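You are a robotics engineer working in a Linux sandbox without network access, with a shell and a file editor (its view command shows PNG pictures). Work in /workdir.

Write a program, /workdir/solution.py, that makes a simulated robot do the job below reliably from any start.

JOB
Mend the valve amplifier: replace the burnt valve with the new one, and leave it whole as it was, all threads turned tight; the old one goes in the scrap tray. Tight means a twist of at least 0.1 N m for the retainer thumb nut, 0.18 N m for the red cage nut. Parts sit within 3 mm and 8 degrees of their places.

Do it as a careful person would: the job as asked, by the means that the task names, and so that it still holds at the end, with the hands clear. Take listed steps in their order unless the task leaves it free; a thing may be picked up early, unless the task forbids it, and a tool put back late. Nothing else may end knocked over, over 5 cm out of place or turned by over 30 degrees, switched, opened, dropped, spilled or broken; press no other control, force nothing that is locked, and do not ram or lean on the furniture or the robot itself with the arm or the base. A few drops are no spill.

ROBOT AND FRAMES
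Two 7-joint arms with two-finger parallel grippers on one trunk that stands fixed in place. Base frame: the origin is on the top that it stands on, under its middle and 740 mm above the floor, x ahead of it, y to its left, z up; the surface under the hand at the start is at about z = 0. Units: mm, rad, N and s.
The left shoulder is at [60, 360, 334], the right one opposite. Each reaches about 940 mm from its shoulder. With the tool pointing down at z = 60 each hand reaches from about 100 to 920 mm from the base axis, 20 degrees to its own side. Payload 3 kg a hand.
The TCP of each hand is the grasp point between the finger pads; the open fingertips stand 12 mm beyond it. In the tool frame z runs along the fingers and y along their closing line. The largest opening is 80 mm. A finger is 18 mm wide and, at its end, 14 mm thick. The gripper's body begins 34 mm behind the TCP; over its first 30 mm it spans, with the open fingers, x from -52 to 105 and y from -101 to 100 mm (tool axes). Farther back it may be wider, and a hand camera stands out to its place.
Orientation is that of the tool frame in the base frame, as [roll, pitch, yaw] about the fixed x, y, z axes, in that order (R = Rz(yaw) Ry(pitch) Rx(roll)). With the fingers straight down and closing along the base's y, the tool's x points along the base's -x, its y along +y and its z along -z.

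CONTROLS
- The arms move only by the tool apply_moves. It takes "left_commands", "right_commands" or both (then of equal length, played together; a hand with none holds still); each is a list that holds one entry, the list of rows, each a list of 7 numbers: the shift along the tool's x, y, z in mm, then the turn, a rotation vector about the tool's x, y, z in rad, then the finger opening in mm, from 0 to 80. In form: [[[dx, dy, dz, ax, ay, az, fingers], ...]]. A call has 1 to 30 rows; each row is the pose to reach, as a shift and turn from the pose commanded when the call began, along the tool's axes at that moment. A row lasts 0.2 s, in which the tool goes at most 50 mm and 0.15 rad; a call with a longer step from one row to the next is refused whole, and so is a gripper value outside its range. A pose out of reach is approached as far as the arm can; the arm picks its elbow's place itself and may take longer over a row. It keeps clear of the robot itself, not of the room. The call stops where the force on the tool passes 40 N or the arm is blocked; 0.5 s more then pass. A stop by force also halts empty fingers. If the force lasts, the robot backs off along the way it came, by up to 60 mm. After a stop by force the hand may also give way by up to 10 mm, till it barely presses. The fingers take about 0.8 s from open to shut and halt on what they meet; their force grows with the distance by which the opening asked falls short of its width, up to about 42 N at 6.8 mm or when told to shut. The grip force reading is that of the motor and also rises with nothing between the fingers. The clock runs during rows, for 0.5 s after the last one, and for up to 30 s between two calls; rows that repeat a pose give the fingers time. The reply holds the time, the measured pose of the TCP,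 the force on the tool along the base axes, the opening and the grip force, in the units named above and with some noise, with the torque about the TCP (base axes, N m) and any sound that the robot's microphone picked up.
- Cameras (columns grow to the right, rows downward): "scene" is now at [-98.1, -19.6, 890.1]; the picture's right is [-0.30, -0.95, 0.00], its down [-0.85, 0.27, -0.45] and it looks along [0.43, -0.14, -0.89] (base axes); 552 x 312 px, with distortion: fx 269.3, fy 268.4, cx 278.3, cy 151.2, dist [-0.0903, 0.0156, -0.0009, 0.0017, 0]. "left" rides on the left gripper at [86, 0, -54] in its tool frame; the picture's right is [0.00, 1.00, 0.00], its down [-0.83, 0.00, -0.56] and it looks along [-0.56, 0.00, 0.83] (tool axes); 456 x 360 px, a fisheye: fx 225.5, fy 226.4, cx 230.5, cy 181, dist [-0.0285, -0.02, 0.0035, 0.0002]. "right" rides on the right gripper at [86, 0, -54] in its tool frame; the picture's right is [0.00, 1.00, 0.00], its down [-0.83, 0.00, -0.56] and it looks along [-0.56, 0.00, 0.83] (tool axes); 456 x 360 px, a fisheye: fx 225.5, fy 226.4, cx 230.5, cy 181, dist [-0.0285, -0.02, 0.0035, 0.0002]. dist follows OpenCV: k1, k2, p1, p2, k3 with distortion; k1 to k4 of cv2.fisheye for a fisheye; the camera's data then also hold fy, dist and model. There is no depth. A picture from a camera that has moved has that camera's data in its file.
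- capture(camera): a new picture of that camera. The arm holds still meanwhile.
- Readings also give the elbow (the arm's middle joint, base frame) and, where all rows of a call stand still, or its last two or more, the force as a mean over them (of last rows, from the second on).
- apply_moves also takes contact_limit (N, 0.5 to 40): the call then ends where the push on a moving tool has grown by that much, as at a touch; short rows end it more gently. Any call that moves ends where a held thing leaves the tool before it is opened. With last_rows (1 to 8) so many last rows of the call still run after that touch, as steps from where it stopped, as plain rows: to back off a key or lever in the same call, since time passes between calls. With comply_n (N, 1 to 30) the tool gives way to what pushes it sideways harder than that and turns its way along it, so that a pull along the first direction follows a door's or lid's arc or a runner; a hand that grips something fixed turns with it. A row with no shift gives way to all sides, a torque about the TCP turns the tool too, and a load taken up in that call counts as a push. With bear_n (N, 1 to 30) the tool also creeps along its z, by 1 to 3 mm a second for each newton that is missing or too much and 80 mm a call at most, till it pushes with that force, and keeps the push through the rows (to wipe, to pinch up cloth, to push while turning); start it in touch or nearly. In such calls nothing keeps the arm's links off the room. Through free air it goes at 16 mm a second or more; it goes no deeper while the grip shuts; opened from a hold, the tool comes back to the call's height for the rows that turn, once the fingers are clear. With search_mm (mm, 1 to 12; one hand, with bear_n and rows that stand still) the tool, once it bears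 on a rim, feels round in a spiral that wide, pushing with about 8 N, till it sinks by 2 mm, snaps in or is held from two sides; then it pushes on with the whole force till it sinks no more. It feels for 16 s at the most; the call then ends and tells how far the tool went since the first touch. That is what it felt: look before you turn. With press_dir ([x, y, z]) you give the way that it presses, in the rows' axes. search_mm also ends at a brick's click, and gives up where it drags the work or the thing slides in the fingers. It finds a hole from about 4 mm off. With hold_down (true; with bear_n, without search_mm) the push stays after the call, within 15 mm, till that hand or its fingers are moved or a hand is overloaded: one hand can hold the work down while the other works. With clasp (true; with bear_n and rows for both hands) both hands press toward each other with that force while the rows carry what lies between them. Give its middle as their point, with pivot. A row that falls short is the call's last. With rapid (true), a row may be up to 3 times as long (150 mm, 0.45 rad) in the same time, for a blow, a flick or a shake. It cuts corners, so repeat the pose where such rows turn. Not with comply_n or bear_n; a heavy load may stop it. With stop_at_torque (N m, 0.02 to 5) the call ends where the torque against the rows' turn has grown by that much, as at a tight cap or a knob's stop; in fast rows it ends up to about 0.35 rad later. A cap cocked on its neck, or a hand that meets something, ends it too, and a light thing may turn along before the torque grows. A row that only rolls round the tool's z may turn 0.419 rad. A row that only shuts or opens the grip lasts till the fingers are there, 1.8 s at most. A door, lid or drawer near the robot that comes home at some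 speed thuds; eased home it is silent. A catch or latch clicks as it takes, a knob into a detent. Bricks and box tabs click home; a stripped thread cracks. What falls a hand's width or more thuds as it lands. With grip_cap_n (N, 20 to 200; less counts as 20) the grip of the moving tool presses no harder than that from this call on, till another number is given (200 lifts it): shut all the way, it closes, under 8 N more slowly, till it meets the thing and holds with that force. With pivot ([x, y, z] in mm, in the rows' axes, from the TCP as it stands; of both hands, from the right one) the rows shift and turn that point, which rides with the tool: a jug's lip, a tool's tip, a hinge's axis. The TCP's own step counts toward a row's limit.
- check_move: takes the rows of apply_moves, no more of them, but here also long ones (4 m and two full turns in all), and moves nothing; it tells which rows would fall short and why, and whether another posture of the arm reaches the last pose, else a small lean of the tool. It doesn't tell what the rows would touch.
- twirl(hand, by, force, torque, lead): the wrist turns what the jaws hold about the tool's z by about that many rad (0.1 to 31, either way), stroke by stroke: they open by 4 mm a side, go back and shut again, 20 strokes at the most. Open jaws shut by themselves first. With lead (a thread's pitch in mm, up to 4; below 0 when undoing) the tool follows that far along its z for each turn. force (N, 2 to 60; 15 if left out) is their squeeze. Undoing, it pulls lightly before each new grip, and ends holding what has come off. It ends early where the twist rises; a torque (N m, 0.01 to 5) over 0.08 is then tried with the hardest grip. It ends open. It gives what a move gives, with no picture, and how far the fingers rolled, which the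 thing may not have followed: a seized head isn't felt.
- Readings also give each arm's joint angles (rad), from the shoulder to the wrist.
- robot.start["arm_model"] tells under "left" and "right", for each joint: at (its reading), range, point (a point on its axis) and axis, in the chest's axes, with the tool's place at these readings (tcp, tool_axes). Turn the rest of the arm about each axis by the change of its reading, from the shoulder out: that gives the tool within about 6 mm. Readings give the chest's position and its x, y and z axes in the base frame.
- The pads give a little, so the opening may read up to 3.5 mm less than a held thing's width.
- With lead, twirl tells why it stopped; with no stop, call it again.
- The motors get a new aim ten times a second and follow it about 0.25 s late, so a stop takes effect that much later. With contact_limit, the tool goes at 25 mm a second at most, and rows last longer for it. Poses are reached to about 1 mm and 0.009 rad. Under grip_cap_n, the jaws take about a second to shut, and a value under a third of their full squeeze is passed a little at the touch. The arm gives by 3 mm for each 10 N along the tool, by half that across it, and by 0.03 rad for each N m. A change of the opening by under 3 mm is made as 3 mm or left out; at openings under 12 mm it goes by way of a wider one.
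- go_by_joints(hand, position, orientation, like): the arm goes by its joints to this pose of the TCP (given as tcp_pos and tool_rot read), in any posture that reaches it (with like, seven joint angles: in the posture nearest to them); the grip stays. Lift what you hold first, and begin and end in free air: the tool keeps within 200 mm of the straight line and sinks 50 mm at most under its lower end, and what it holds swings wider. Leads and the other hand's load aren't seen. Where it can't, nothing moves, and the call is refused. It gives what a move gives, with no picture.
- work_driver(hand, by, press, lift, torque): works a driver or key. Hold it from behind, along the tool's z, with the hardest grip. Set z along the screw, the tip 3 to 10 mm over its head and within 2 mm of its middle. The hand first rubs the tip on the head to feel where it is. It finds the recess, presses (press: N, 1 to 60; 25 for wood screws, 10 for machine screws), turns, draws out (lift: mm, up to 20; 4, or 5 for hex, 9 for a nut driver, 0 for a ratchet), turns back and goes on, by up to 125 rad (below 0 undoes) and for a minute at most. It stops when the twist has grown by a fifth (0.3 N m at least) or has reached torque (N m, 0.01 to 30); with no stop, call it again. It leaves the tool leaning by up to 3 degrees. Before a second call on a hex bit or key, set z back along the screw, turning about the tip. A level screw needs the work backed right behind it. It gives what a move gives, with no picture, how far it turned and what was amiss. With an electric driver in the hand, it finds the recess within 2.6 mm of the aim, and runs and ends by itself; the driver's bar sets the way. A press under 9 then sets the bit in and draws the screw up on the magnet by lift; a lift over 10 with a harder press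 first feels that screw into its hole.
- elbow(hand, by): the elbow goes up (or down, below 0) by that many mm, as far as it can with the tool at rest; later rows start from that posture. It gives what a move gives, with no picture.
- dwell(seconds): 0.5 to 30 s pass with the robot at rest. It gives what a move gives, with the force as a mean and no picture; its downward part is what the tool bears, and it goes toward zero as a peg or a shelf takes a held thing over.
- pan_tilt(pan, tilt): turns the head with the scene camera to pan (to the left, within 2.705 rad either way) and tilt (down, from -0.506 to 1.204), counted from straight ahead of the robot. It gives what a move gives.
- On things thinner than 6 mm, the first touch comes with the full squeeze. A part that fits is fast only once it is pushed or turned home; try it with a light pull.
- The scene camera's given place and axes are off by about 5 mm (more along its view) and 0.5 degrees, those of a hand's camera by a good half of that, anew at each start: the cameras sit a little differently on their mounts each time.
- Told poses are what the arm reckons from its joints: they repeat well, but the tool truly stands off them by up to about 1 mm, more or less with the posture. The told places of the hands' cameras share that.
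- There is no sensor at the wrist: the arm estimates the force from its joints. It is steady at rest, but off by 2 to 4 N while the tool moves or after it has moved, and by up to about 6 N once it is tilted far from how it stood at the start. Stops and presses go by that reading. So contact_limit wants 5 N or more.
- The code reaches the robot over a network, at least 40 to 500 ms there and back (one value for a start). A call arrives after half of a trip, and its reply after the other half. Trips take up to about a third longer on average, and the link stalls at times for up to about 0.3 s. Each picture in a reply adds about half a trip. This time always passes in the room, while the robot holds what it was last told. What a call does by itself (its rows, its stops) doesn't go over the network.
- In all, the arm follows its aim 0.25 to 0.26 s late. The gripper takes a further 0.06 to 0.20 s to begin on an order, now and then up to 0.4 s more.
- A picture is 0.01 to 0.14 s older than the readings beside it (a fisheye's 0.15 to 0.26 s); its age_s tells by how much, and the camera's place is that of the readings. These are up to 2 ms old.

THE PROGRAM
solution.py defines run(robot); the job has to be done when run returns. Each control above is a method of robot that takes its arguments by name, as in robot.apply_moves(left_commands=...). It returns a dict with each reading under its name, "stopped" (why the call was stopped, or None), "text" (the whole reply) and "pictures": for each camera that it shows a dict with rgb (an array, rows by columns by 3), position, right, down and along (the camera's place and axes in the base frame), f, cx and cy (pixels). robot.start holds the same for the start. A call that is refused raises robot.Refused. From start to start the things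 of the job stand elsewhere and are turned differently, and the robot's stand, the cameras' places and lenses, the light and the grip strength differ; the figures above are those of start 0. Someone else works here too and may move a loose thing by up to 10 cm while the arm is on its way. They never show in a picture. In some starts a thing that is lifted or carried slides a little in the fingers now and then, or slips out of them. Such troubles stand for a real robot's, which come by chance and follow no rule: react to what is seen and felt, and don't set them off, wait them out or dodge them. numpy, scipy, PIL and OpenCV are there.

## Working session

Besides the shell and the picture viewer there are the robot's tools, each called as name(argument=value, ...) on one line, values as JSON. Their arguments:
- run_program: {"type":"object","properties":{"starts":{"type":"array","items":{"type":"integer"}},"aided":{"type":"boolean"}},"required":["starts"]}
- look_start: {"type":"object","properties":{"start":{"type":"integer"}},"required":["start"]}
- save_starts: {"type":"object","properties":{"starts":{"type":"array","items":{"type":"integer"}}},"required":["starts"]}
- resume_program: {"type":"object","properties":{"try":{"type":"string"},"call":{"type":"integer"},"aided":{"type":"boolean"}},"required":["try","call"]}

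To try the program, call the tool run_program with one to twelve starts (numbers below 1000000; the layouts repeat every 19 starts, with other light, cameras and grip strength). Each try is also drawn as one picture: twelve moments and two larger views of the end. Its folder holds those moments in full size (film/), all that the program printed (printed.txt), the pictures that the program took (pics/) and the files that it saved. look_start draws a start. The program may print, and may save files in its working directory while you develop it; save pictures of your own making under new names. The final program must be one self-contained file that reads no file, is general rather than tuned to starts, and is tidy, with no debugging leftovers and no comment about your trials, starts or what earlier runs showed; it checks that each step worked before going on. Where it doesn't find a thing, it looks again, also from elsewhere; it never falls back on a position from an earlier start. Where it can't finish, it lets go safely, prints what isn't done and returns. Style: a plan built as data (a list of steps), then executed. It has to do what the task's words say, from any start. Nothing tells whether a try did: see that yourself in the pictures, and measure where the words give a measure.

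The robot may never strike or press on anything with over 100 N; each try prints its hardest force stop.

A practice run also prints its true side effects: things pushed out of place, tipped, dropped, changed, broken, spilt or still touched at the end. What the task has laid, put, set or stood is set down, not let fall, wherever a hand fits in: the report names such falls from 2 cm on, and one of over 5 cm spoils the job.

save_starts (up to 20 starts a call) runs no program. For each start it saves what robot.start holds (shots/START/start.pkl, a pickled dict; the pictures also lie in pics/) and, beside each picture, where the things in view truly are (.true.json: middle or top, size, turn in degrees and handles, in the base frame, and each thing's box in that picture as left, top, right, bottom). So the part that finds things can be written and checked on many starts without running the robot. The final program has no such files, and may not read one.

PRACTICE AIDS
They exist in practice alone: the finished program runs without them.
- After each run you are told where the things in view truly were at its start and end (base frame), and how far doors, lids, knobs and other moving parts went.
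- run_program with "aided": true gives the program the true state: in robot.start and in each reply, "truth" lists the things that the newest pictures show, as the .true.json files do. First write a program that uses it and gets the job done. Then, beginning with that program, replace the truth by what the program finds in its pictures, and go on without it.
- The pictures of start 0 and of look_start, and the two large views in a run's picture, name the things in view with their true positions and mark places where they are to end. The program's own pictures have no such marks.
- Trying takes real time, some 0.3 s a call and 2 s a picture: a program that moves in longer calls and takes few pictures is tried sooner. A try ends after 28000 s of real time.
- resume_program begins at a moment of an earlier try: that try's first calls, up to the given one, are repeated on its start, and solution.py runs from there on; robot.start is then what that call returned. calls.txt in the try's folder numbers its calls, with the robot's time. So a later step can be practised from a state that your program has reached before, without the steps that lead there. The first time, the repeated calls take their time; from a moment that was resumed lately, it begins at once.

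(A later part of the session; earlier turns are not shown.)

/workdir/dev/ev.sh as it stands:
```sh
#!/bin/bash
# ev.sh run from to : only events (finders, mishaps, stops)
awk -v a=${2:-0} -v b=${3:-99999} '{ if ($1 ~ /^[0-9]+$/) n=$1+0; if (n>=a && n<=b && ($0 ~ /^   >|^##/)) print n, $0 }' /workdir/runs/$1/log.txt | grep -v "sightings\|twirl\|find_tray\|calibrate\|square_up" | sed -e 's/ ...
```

resume_program(try="024_start37", call=284, aided=true)

```text
start 37: the program ran to its end; ended at 673 s after 133 calls; force stops 0; side effects: none; picture: runs/026_start37/film.png
truly, at the start (base frame, mm): valve cage middle [254.0, -38.0, 107.0], turned -90.0 degrees; new valve middle [187.0, -248.0, 15.0], turned -11.0 degrees; red cage nut middle [254.0, -38.0, 170.0], turned -90.0 degrees; burnt valve middle [254.0, -103.0, 96.0], turned -90.0 degrees; scrap top [291.0, 238.0, 4.0], turned -118.0 degrees; leaflet middle [505.0, 12.0, 133.0], turned -90.0 degrees; red bar magnet middle [371.0, -383.0, 13.0], turned -90.0 degrees; blue bar magnet middle [371.0, -487.0, 13.0], turned -90.0 degrees; brass base plate middle [298.0, -435.0, 31.0], turned -90.0 degrees; leaflet middle [570.0, -660.0, 133.0], turned -90.0 degrees; valve amplifier middle [299.0, -40.0, 87.0], turned -90.0 degrees; cover board middle [281.0, -435.0, 8.0], turned -90.0 degrees
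truly, at the end (base frame, mm): valve retainer middle [517.0, 349.0, 5.0], turned -90.0 degrees; valve cage middle [486.0, 503.0, 55.0], turned 0.0 degrees; new valve middle [253.0, -103.0, 96.0], turned -90.0 degrees; retainer thumb nut middle [451.0, 347.0, 7.0], turned -68.0 degrees; retainer thumb nut middle [396.0, 347.0, 7.0], turned 159.0 degrees; red cage nut middle [381.0, 437.0, 9.0], turned -130.0 degrees; burnt valve middle [283.0, 235.0, 19.0], turned -48.0 degrees; scrap top [291.0, 238.0, 4.0], turned -118.0 degrees; valve amplifier middle [298.0, -40.0, 87.0], turned -90.0 degrees; valve amplifier tone knob middle [203.0, -35.0, 32.0], turned to 0.0 degrees (shut 0.0, open 300.0); valve amplifier volume knob middle [203.0, 22.0, 32.0], turned to 0.0 degrees (shut 0.0, open 300.0); valve holding block middle [238.0, -258.0, 11.0], turned -91.0 degrees; leaflet middle [510.0, 12.0, 133.0], turned -91.0 degrees; red bar magnet middle [371.0, -383.0, 13.0], turned -90.0 degrees; pickup cover middle [198.0, -435.0, 25.0], turned -90.0 degrees; brass base plate middle [298.0, -435.0, 31.0], turned -90.0 degrees
truly, parts that move: valve amplifier volume knob turns from 0 (shut) to 300 (open) degrees: 0 at the start, 0 to 0 on the way, 0 at the end; valve amplifier tone knob turns from 0 (shut) to 300 (open) degrees: 0 at the start, 0 to 0 on the way, 0 at the end
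The amplifier is mended.
```

```bash
cd /workdir; dev/ev.sh 026_start37; grep -c CHECK runs/026_start37/log.txt; grep "draw_out" runs/026_start37/log.txt | grep -v "CHECK\|TEXT" | sed 's/.*pick_up.//' | cut -c1-160 | head
```

```text
11 find_loose ('new valve' 160 (0.86) [186.7 -250.8 15.0] 74 'ground' 0.0)
29 find_loose ('new valve' 40 (0.92) [187.3 -248.7 15.0] 74 'ground' 0.0)
29 find_loose ('new valve' 4 (0.92) [187.0 -248.3 15.0] 72 'ground' 0.0)
49 approach (50 1 0 -22 17.0 0)
70 find_loose ('new valve' 40 (0.95) [147.2 -234.7 15.0] 74 'ground' 0.0)
70 find_loose ('new valve' 4 (0.95) [147.1 -234.6 15.0] 74 'ground' 0.0)
73 approach (55 1 0 0 (0.1) 0)
102 find_mark 24
133 find_mark -180
133 skew_in_socket -0.5
133 ## The amplifier is mended.
27
draw_out.outer.approach.move L [177.8, -236.1, 49.0] yaw -108 tilt 22 F [-1.7, 1.7, 1.2] Tz -0.29 w 36.0 0.1   
draw_out.settle L [177.7, -235.9, 48.9] yaw -108 tilt 22 F [-0.1, 2.8, 0.2] Tz -0.21 w 36.0 0.1   
draw_out.settle L [177.5, -236.1, 48.1] yaw -108 tilt 22 F [0.4, 1.5, -0.4] Tz -0.08 w 36.0 0.1   
draw_out.settle L [176.7, -235.6, 48.2] yaw -108 tilt 22 F [1.2, 0.9, -1.2] Tz -0.07 w 36.0 0.0   
draw_out.feel L [183.4, -238.4, 30.8] yaw -108 tilt 22 F [1.0, 1.6, 0.3] Tz -0.11 w 36.0 0.1 {'contact_limit': 8}  
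draw_out.fingers L [183.3, -238.5, 30.8] yaw -108 tilt 22 F [1.1, 1.6, 0.2] Tz -0.11 w 25.1 10.8 {'grip_cap_n': 20}  
draw_out.feel L [140.9, -224.4, 31.3] yaw -108 tilt 22 F [1.3, 0.8, -1.1] Tz -0.21 w 25.1 10.8 {'contact_limit': 12}  
draw_out.release.fingers L [141.0, -224.4, 31.3] yaw -108 tilt 22 F [1.3, 0.8, -1.0] Tz -0.21 w 36.0 0.0   
draw_out.release.back_off L [130.3, -219.3, 59.2] yaw -108 tilt 22 F [1.7, 2.3, -2.2] Tz -0.2 w 36.0 0.1   
```

```bash
cd /workdir; wc -l src/*; cat dev/mk.sh; cat src/a_core.py
```

```text
  298 src/a_core.py
  192 src/b_vis.py
   61 src/c_room.py
  421 src/d_things.py
  292 src/e_bench.py
  550 src/f_job.py
 1814 total
#!/bin/bash
cd /workdir; cat src/[a-f]_*.py "$@" > solution.py; python3 -m py_compile solution.py && wc -l solution.py; python3 -m pyflakes solution.py 2>/dev/null | head
"""Replace the burnt valve of the amplifier with the new one and put everything else back.

The left hand does the work, guided by its own camera. The right hand holds the new valve
while the left one changes its grip. Lengths are in mm, angles in rad, in the base frame.
"""
import contextlib
import functools
import itertools
import math
from dataclasses import dataclass, replace

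import cv2
import numpy as np
from scipy.optimize import least_squares, minimize
from scipy.spatial.transform import Rotation

rad = math.radians
TURN = 2 * math.pi
UP = np.array([0.0, 0.0, 1.0])
TOOL_DOWN = np.diag([-1.0, 1.0, -1.0])
SHOULDERS = {"left": np.array([60.0, 360.0, 334.0]), "right": np.array([60.0, -360.0, 334.0])}
CAMERA = np.array([86.0, 0.0, -54.0])       # a hand's camera in its tool frame
TIP = 12.0                                  # the fingertips stand this far beyond the TCP
HARDEST = 200                               # the grip cap that leaves the full squeeze


class Trouble(Exception):
    """A step did not work out."""


class OutOfReach(Trouble):
    """An arm fell short of a pose."""


# ---------------------------------------------------------------- geometry

def vec(*values):
    return np.array(values, float)


def heading(angle):
    return vec(math.cos(angle), math.sin(angle), 0.0)


def angle_of(direction):
    return math.atan2(direction[1], direction[0])


def wrap(angle, near=0.0):
    return near + (angle - near + math.pi) % TURN - math.pi


def turn(rotation_vector):
    return Rotation.from_rotvec(rotation_vector).as_matrix()


def rotvec(matrix):
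    return Rotation.from_matrix(matrix).as_rotvec()


def roll_pitch_yaw(axes):
    yaw = angle_of(axes[:, 0])
    rest = turn(-UP * yaw) @ axes
    return [math.atan2(-rest[1, 2], rest[1, 1]), math.atan2(-rest[2, 0], rest[0, 0]), yaw]


def level(point, z):
    return vec(point[0], point[1], z)


def apart(points, point):
    """Distance as seen from above."""
    return np.linalg.norm(points[..., :2] - point[:2], axis=-1)


def off_line(points, start, end):
    """Distance, as seen from above, from the stretch between two points."""
    way, offsets = (end - start)[:2], points[..., :2] - start[:2]
    share = np.clip(offsets @ way / (way @ way + 1e-9), 0, 1)
    return np.linalg.norm(offsets - share[..., None] * way, axis=-1)


def pointing_down(yaw, tilt=0.0):
    """Tool axes. At yaw 0 the fingers close along y, the camera toward the robot; tilt lifts the camera."""
    return turn(UP * yaw) @ TOOL_DOWN @ turn(vec(0, tilt, 0))


def swing_and_yaw(axes):
    """Split tool axes into a yaw about the vertical and the swing away from it that follows."""
    across = np.cross(-UP, axes[:, 2])
    size = np.linalg.norm(across)
    swing = across * math.atan2(size, -axes[2, 2]) / (size + 1e-12)
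    return swing, angle_of(-turn(swing).T @ axes[:, 0])


def leg(start, start_axes, end, end_axes, step):
    """Poses along a straight line, close enough together to be rows."""
    spin = rotvec(start_axes.T @ end_axes)
    count = max(1, math.ceil(np.linalg.norm(end - start) / step), math.ceil(np.linalg.norm(spin) / 0.145))
    return [(start + share * (end - start), start_axes @ turn(share * spin))
            for share in np.arange(1, count + 1) / count]


# ---------------------------------------------------------------- hands

class Hand:
    """One arm. It keeps the commanded pose (the aim), as all rows count from there."""

    WRIST = (rad(-186), rad(94))        # the left tool's yaw, counted from the arm's bearing
    CAUGHT = 0.75                       # no roll needs this much torque
    FOLDED = 335.0                      # nearer to its shoulder the hand may meet the robot's body

    def __init__(self, robot, side):
        self.robot, self.side = robot, side
        self.sign = 1 if side == "left" else -1
        self.reply = robot.start
        self.opening = 80.0
        self.carried_width = None
        self.resync()

    def read(self, name):
        return np.array(self.reply[f"{self.side}_{name}"], float)

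    @property
    def pos(self):
        return self.read("tcp_pos")

    @property
    def axes(self):
        return Rotation.from_euler("xyz", self.read("tool_rot")).as_matrix()

    @property
    def yaw(self):
        """The commanded yaw, unwrapped as the wrist stands."""
        near = self.bearing(self.aim) + self.sign * self.read("joint angles")[6]
        return wrap(swing_and_yaw(self.aim_axes)[1], near)

    def resync(self):
        self.aim, self.aim_axes = self.pos, self.axes

    def bearing(self, point):
        return angle_of(point - SHOULDERS[self.side])

    def yaw_range(self, point):
        return sorted(self.bearing(point) + self.sign * end for end in self.WRIST)

    def can_turn_to(self, yaw, point):
        low, high = self.yaw_range(point)
        return low <= wrap(yaw, (low + high) / 2) <= high

    def play(self, rows, **options):
        """Run rows. Returns whether a touch that was asked for ended them."""
        rows = [[float(value) for value in row] for row in rows]
        self.reply = self.robot.apply_moves(**{self.side + "_commands": [rows]}, **options)
        stopped = self.reply["stopped"]
        self.opening = rows[-1][6]
        self.aim = self.aim + self.aim_axes @ rows[-1][:3]
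        self.aim_axes = self.aim_axes @ turn(rows[-1][3:6])
        miss = max(np.linalg.norm(self.pos - self.aim), 100 * np.linalg.norm(rotvec(self.axes.T @ self.aim_axes)))
        if stopped or "bear_n" in options or miss > 6:
            self.resync()
        if self.carried_width and ("held thing" in (stopped or "") or not self.holds(self.carried_width)):
            self.carried_width = None
            raise Trouble(f"the {self.side} hand lost what it held")
        if stopped and not options.keys() & {"contact_limit", "bear_n"}:
            raise Trouble(stopped)
        if not stopped and miss > (6 if "out of reach" in self.reply["text"] else 25) and "bear_n" not in options:
            raise OutOfReach(f"the {self.side} arm falls short")
        return bool(stopped)

    def row_to(self, position, axes):
        return [*(self.aim_axes.T @ (position - self.aim)), *rotvec(self.aim_axes.T @ axes), self.opening]

    def follow(self, poses, **options):
        """Pass through (position, axes) poses, one to a row."""
        while poses:
            rows = [self.row_to(*pose) for pose in poses[:30]]
            rows = list(itertools.takewhile(lambda row: np.linalg.norm(row[3:6]) < 2.6, rows))
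            poses = poses[len(rows):]
            if self.play(rows, **options):
                return True
        return False

    def go(self, position, axes=None, step=30.0, **options):
        axes = self.aim_axes if axes is None else axes
        return self.follow(leg(self.aim, self.aim_axes, position, axes, step), **options)

    def feel(self, position, step=2.5, limit=8):
        """Creep toward a place. Returns whether the hand met something on the way."""
        return self.go(position, step=step, contact_limit=limit)

    def back_off(self, distance, step=25.0):
        self.go(self.aim - distance * self.aim_axes[:, 2], step=step)

    def route(self, position, axes, floor=lambda *pose: 0.0, bow=0.0):
        """Poses that lead up, across and down. On the way the hand turns as the wrist allows,
        stays above the floor, a function of its pose, and swerves sideways by that share of the distance."""
        way = level(position - self.aim, 0)
        swing, yaw = swing_and_yaw(self.aim_axes)[0], self.yaw
        end_swing, end_yaw = swing_and_yaw(axes)
        end_yaw = wrap(end_yaw, np.mean(self.yaw_range(position)))
        angle, length = abs(end_yaw - yaw) + np.linalg.norm(end_swing - swing), np.linalg.norm(way)
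        shares = np.linspace(0, 1, 1 + max(1, math.ceil(length * (1 + abs(bow)) / 36), math.ceil(angle / 0.145)))
        shoulder = level(SHOULDERS[self.side], 0)
        points = self.aim + np.outer(shares, way) + np.outer(bow * np.sin(math.pi * shares), np.cross(UP, way))
        radii = apart(points, shoulder)
        least = np.interp(shares, (0, 0.2, 0.8, 1), np.minimum((radii[0], np.inf, np.inf, radii[-1]), self.FOLDED))
        points = shoulder + (points - shoulder) * np.maximum(least / radii, 1)[:, None]
        track = [(point, turn(swing + share * (end_swing - swing)) @ pointing_down(yaw + share * (end_yaw - yaw)))
                 for point, share in zip(points, shares)]
        heights = np.maximum([floor(*pose) for pose in track], min(self.aim[2], position[2]))
        heights[[0, -1]] = np.maximum(heights[[0, -1]], (self.aim[2], position[2]))
        heights = (heights - 0.8 * length * np.abs(shares - shares[:, None])).max(axis=1)
        tops = [(level(point, height), turned) for (point, turned), height in zip(track, heights)]
        across = [pose for start, end in zip(tops[:1] + tops, tops + tops[-1:]) for pose in leg(*start, *end, 48)]
        near = level(position, min(heights[-1], position[2] + 36))
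        return (leg(self.aim, self.aim_axes, *tops[0], 30) + across
                + leg(*tops[-1], near, axes, 30) + leg(near, axes, position, axes, 12))

    def reaches(self, poses):
        rows = np.array([self.row_to(*pose) for pose in poses[::-3][::-1][-30:]])
        for before, spin in zip(rows[:, 3:6], rows[1:, 3:6]):
            if np.linalg.norm(spin - before) > math.pi:     # past a half turn, the turn goes on the same way round
                spin *= 1 - TURN / np.linalg.norm(spin)
        return "fall short" not in self.robot.check_move(**{self.side + "_commands": [rows.tolist()]})["text"]

    def travel(self, position, axes, height=0.0):
        self.follow(self.route(position, axes, lambda *pose: height))

    def swing_to(self, position, axes, joints):
        """Go to a pose in the posture nearest to the given joint angles, or else straight there."""
        try:
            self.reply = self.robot.go_by_joints(hand=self.side, position=position.tolist(),
                                                 orientation=roll_pitch_yaw(axes), like=joints)
        except self.robot.Refused:
            self.go(position, axes)
        self.resync()
        if np.linalg.norm(self.pos - position) > 10:
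            raise Trouble(f"the {self.side} arm did not reach its posture")

    def settle(self, position, axes):
        """Take up a pose in free air exactly. The arm ignores tiny steps, so it comes from behind."""
        behind = position - 4 * axes[:, 2]
        for _ in range(3):
            self.follow(leg(self.aim, self.aim_axes, behind, axes, 25) + [(behind, axes)] + [(position, axes)] * 2)
            miss = self.pos - position
            if np.linalg.norm(miss) < 0.5:
                return
            self.aim = self.aim + 0.8 * miss
        if np.linalg.norm(miss) > 3:
            raise Trouble(f"the {self.side} hand cannot take up its pose")

    def holds(self, width):
        return abs(self.read("grip_width") - width) < 4.5

    def fingers(self, opening, **options):
        self.carried_width, shutting = None, opening < self.read("grip_width")
        try:
            self.play([[0, 0, 0, 0, 0, 0, opening]], **options)
        except Trouble:     # a jolt as the fingers let go halts them
            if shutting:
                raise
            self.play([[0, 0, 0, 0, 0, 0, opening]], **options)

    def grip(self, width, squeeze):
        """Shut the fingers. Returns whether they hold something that wide."""
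        self.fingers(0, grip_cap_n=squeeze)
        self.carried_width = width if self.holds(width) else None
        return self.carried_width is not None

    def roll_rows(self, yaw, opening, shift=(0, 0, 0)):
        angle = yaw - self.yaw
        return [[*shift, 0, 0, -part, opening]
                for part in np.linspace(0, angle, 1 + max(1, math.ceil(abs(angle) / 0.41)))[1:]]

    def roll_to(self, yaw):
        self.play(self.roll_rows(yaw, self.opening), stop_at_torque=self.CAUGHT)

    def wind_back(self, yaw, opening, height):
        """Open, take up the height, yield a little to a sideways push and roll to a yaw."""
        push = level(self.read("force"), 0)
        shift = self.aim_axes.T @ (UP * (height - self.aim[2]) + 0.07 * push * (np.linalg.norm(push) > 5))
        self.carried_width = None
        self.play([[0, 0, 0, 0, 0, 0, opening], [*shift, 0, 0, 0, opening]]
                  + self.roll_rows(yaw, opening, shift), stop_at_torque=self.CAUGHT)
        if np.linalg.norm(self.pos - self.aim) > 2.5:
            raise Trouble("the open fingers catch on something")

    def twirl(self, angle, torque, pitch):
        """Turn a nut in with a light grip, and on with the hardest one once it meets its seat.
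        Returns whether the twist rose to the torque, and whether the seat was felt at all."""
        self.reply = self.robot.twirl(hand=self.side, by=angle, force=20, torque=torque, lead=pitch)
        self.opening, self.carried_width = float(self.read("grip_width")), None
        self.resync()
        return "torque asked for" in (self.reply["stopped"] or ""), self.reply["strokes"] > 1

    def picture(self):
        return self.robot.capture(camera=self.side)["pictures"][self.side]
```

```bash
cd /workdir; cat src/b_vis.py
```

```text
# ---------------------------------------------------------------- pictures

class View:
    """A picture with its camera. The mount is a small shift and turn of the camera in its own axes."""

    def __init__(self, picture, mount=np.zeros(6)):
        self.picture = picture
        self.rgb = picture["rgb"].astype(np.float32)
        told = np.array([picture["right"], picture["down"], picture["along"]], float).T
        told = Rotation.from_matrix(told).as_matrix()
        self.eye = np.array(picture["position"], float) + told @ mount[:3]
        self.axes = told @ turn(mount[3:])
        self.focal = vec(picture["f"], picture["fy"])
        self.centre = vec(picture["cx"], picture["cy"])

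    def project(self, points):
        """Pixels of points; those outside the lens's field get a pixel outside the picture."""
        seen = (np.asarray(points, float) - self.eye) @ self.axes
        k = self.picture["dist"]
        off_axis = np.hypot(seen[..., 0], seen[..., 1]) + 1e-9
        angle = np.arctan2(off_axis, seen[..., 2])
        if self.picture["model"] == "fisheye":
            bent = angle * np.polyval([k[3], k[2], k[1], k[0], 1], angle ** 2)
        else:
            bent = np.tan(angle) * np.polyval([k[4], k[1], k[0], 1], np.tan(angle) ** 2)
        pixels = seen[..., :2] * (bent / off_axis)[..., None] * self.focal + self.centre
        return np.where((angle < 1.0)[..., None], pixels, -100.0)

    def sees(self, points):
        """Whether points lie within the picture; of a hand's camera, in the part clear of the fingers."""
        height, width = self.rgb.shape[:2]
        pixels = self.project(points)
        bottom = 0.65 * height if self.picture["model"] == "fisheye" else height
        return ((pixels > 2) & (pixels < vec(width, bottom) - 2)).all(-1)

    def sample(self, points):
        """Colours at a grid of points, black where they are out of sight."""
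        pixels = self.project(points).astype(np.float32)
        return np.clip(cv2.remap(self.rgb, pixels[..., 0], pixels[..., 1], cv2.INTER_CUBIC), 0, 255)


class Chart:
    """A view laid flat on the level plane through a point: rows run along y, columns along x."""

    def __init__(self, view, middle, reach, cell):
        self.middle, self.cell, self.half = np.array(middle, float), cell, round(reach / cell)
        steps = np.arange(-self.half, self.half + 1) * cell
        self.points = self.middle + np.stack([*np.meshgrid(steps, steps), np.zeros((steps.size,) * 2)], -1)
        self.rgb = view.sample(self.points)
        self.seen = view.sees(self.points)

    def blur(self, layer, sigma):
        """A mean over the surroundings that leaves out what is out of sight."""
        weight = self.seen.astype(np.float32)
        return blur(layer * weight, sigma / self.cell) / np.maximum(blur(weight, sigma / self.cell), 0.05)

    def point(self, column, row):
        return self.middle + vec(column - self.half, row - self.half, 0) * self.cell

    def lookup(self, layer, points):
        cells = ((points - self.middle)[..., :2] / self.cell + self.half).astype(np.float32)
        cells = cells.reshape(1, -1, 2) if cells.ndim < 3 else cells
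        values = cv2.remap(layer, cells[..., 0], cells[..., 1], cv2.INTER_LINEAR, borderMode=cv2.BORDER_REPLICATE)
        return values.reshape(points.shape[:-1])


def redness(rgb):
    red, green, blue = np.moveaxis(rgb, -1, 0)
    return (red - green - 1.5 * np.abs(green - blue)) / (red + 25)


def yellowness(rgb):
    red, green, blue = np.moveaxis(rgb, -1, 0)
    return (np.minimum(red, 1.35 * green) - blue) / (red + 25)


def blur(image, sigma):
    return cv2.GaussianBlur(image, (0, 0), sigma)


def disc(radius):
    return cv2.getStructuringElement(cv2.MORPH_ELLIPSE, (2 * round(radius) + 1,) * 2)


def edge_field(rgb, sigma):
    """Edges as doubled-angle vectors, whose length levels off at 1 for a clear edge."""
    smooth = blur(np.log(rgb + 30), sigma)
    gx, gy = (cv2.Sobel(smooth, cv2.CV_32F, *order) * sigma / 8 for order in ((1, 0), (0, 1)))
    strength = (gx * gx + gy * gy).sum(-1)
    field = np.stack([(gx * gx - gy * gy).sum(-1), (2 * gx * gy).sum(-1)], -1)
    return field / (np.sqrt(strength + 1e-9) * (np.sqrt(strength) + 0.08))[..., None]


def circle(radius, x=0.0, y=0.0, span=math.pi):
    """An outline: rows of x, y and the direction across the edge, about a millimetre apart."""
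    angles = np.linspace(-span, span, max(24, round(2 * span * radius)), endpoint=False)
    return np.column_stack([x + radius * np.cos(angles), y + radius * np.sin(angles), angles])


def lengthwise(start, end, *offsets):
    return np.array([(x, sign * y, math.pi / 2) for x in np.arange(start, end + 0.1)
                     for y in offsets for sign in (-1, 1)])


def crosswise(reach, *places):
    return np.array([(x, y, 0.0) for x in places for y in np.arange(-reach, reach + 0.1)])


def slots(places, direction=0.0):
    """Narrow slots across an outline, at both sides of its middle. A quarter turn stands for their absence."""
    return np.array([(sign * x + edge, y, direction) for x in places for sign in (-1, 1)
                     for edge in (-1.5, 1.5) for y in np.linspace(-14, 14, 6)])


def placed(outline, x, y, yaw):
    """The outline's points in the plane and the doubled-angle vectors of its edges."""
    points = np.column_stack([outline[:, :2], np.zeros(len(outline))]) @ turn(UP * yaw).T + vec(x, y, 0)
    across = 2 * (outline[:, 2] + yaw)
    return points, np.column_stack([np.cos(across), np.sin(across)])


def extent(outline):
    return np.linalg.norm(outline[:, :2], axis=1).max()


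def match_outline(views, outline, around, reach, yaws, cell, cues=lambda charts: {}):
    """How well a level outline lies on the edges that the views agree on, at best, with its place and yaw.
    The function `cues` gives layers of bonuses, each with the place along the outline's x at which it counts."""
    size = extent(outline)
    charts = [Chart(view, around, reach + size + 4 * cell, cell) for view in views]
    chart, bonuses = charts[0], cues(charts)
    field = np.mean([edge_field(chart.rgb, 1.5) for chart in charts], axis=0)
    half = math.ceil(size / cell) + 1
    best = (-np.inf, None)
    for yaw in yaws:
        points, edges = placed(outline, 0, 0, yaw)
        xs, ys = (np.round(points[:, :2] / cell).astype(int) + half).T
        stamp = np.zeros((2 * half + 1, 2 * half + 1, 2), np.float32)
        np.add.at(stamp, (ys, xs), edges / len(edges))
        scores = cv2.matchTemplate(field, stamp, cv2.TM_CCORR)
        for along, layer in bonuses.items():
            x, y, _ = np.round(along * heading(yaw) / cell).astype(int) + half
            scores += layer[y:y + len(scores), x:x + len(scores)]
        _, score, _, (column, row) = cv2.minMaxLoc(scores)
        if score > best[0]:
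            best = score, vec(*chart.point(column + half, row + half)[:2], yaw * size)
    layers = cv2.split(field)

    def misfit(pose):
        points, edges = placed(outline, pose[0], pose[1], pose[2] / size)
        return -np.mean(sum(chart.lookup(layer, points) * edge for layer, edge in zip(layers, edges.T)))

    fit = minimize(misfit, best[1], method="Nelder-Mead",
                   options={"initial_simplex": best[1] + cell * np.eye(4, 3), "xatol": 0.03})
    return best[0] + misfit(best[1]) - fit.fun, level(fit.x, around[2]), fit.x[2] / size


def peaks(chart, response, spacing, count):
    """The points of a chart's highest peaks, the highest first."""
    size = 2 * round(spacing / chart.cell) + 1
    tops = response == cv2.dilate(response, np.ones((size, size), np.uint8))
    return chart.points[tops][np.argsort(-response[tops])[:count]]


def middle_of_peak(places, response, share):
    return np.average(places, weights=np.maximum(response - share * response.max(), 1e-9))


def blobs(chart, mask):
    """The points of each connected patch of a mask, the largest first."""
    count, labels = cv2.connectedComponents(mask.astype(np.uint8))
    sizes = np.bincount(labels.ravel())
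    return [chart.points[labels == label] for label in sorted(range(1, count), key=lambda n: -sizes[n])[:12]]


def fit_disc(view, guess, radius, colour):
    """The middle of a round top, from its far rim, where its colour gives way to the background."""
    middle, radii = np.array(guess, float), np.linspace(radius - 3.5, radius + 3.5, 36)
    for _ in range(4):
        angles = angle_of(middle - view.eye) + np.linspace(-1.6, 1.6, 48)
        spokes = np.column_stack([np.cos(angles), np.sin(angles), 0 * angles])
        tint = view.sample(middle + spokes[:, None] * radii[None, :, None]) @ colour
        inside, outside = tint[:, :6].mean(1, keepdims=True), tint[:, -6:].mean(1, keepdims=True)
        share = np.clip((tint - outside) / np.maximum(inside - outside, 5), 0, 1).mean(1)
        rim = (middle + spokes * (radii[0] + 7 * share)[:, None])[:, :2]
        fit = least_squares(lambda xy: np.linalg.norm(rim - xy, axis=1) - radius, middle[:2],
                            loss="cauchy", f_scale=0.25)
        middle = level(fit.x, middle[2])
    sound = (np.abs(fit.fun) < 0.7) & (inside - outside > 12).ravel()
    return middle, sound.mean()
```

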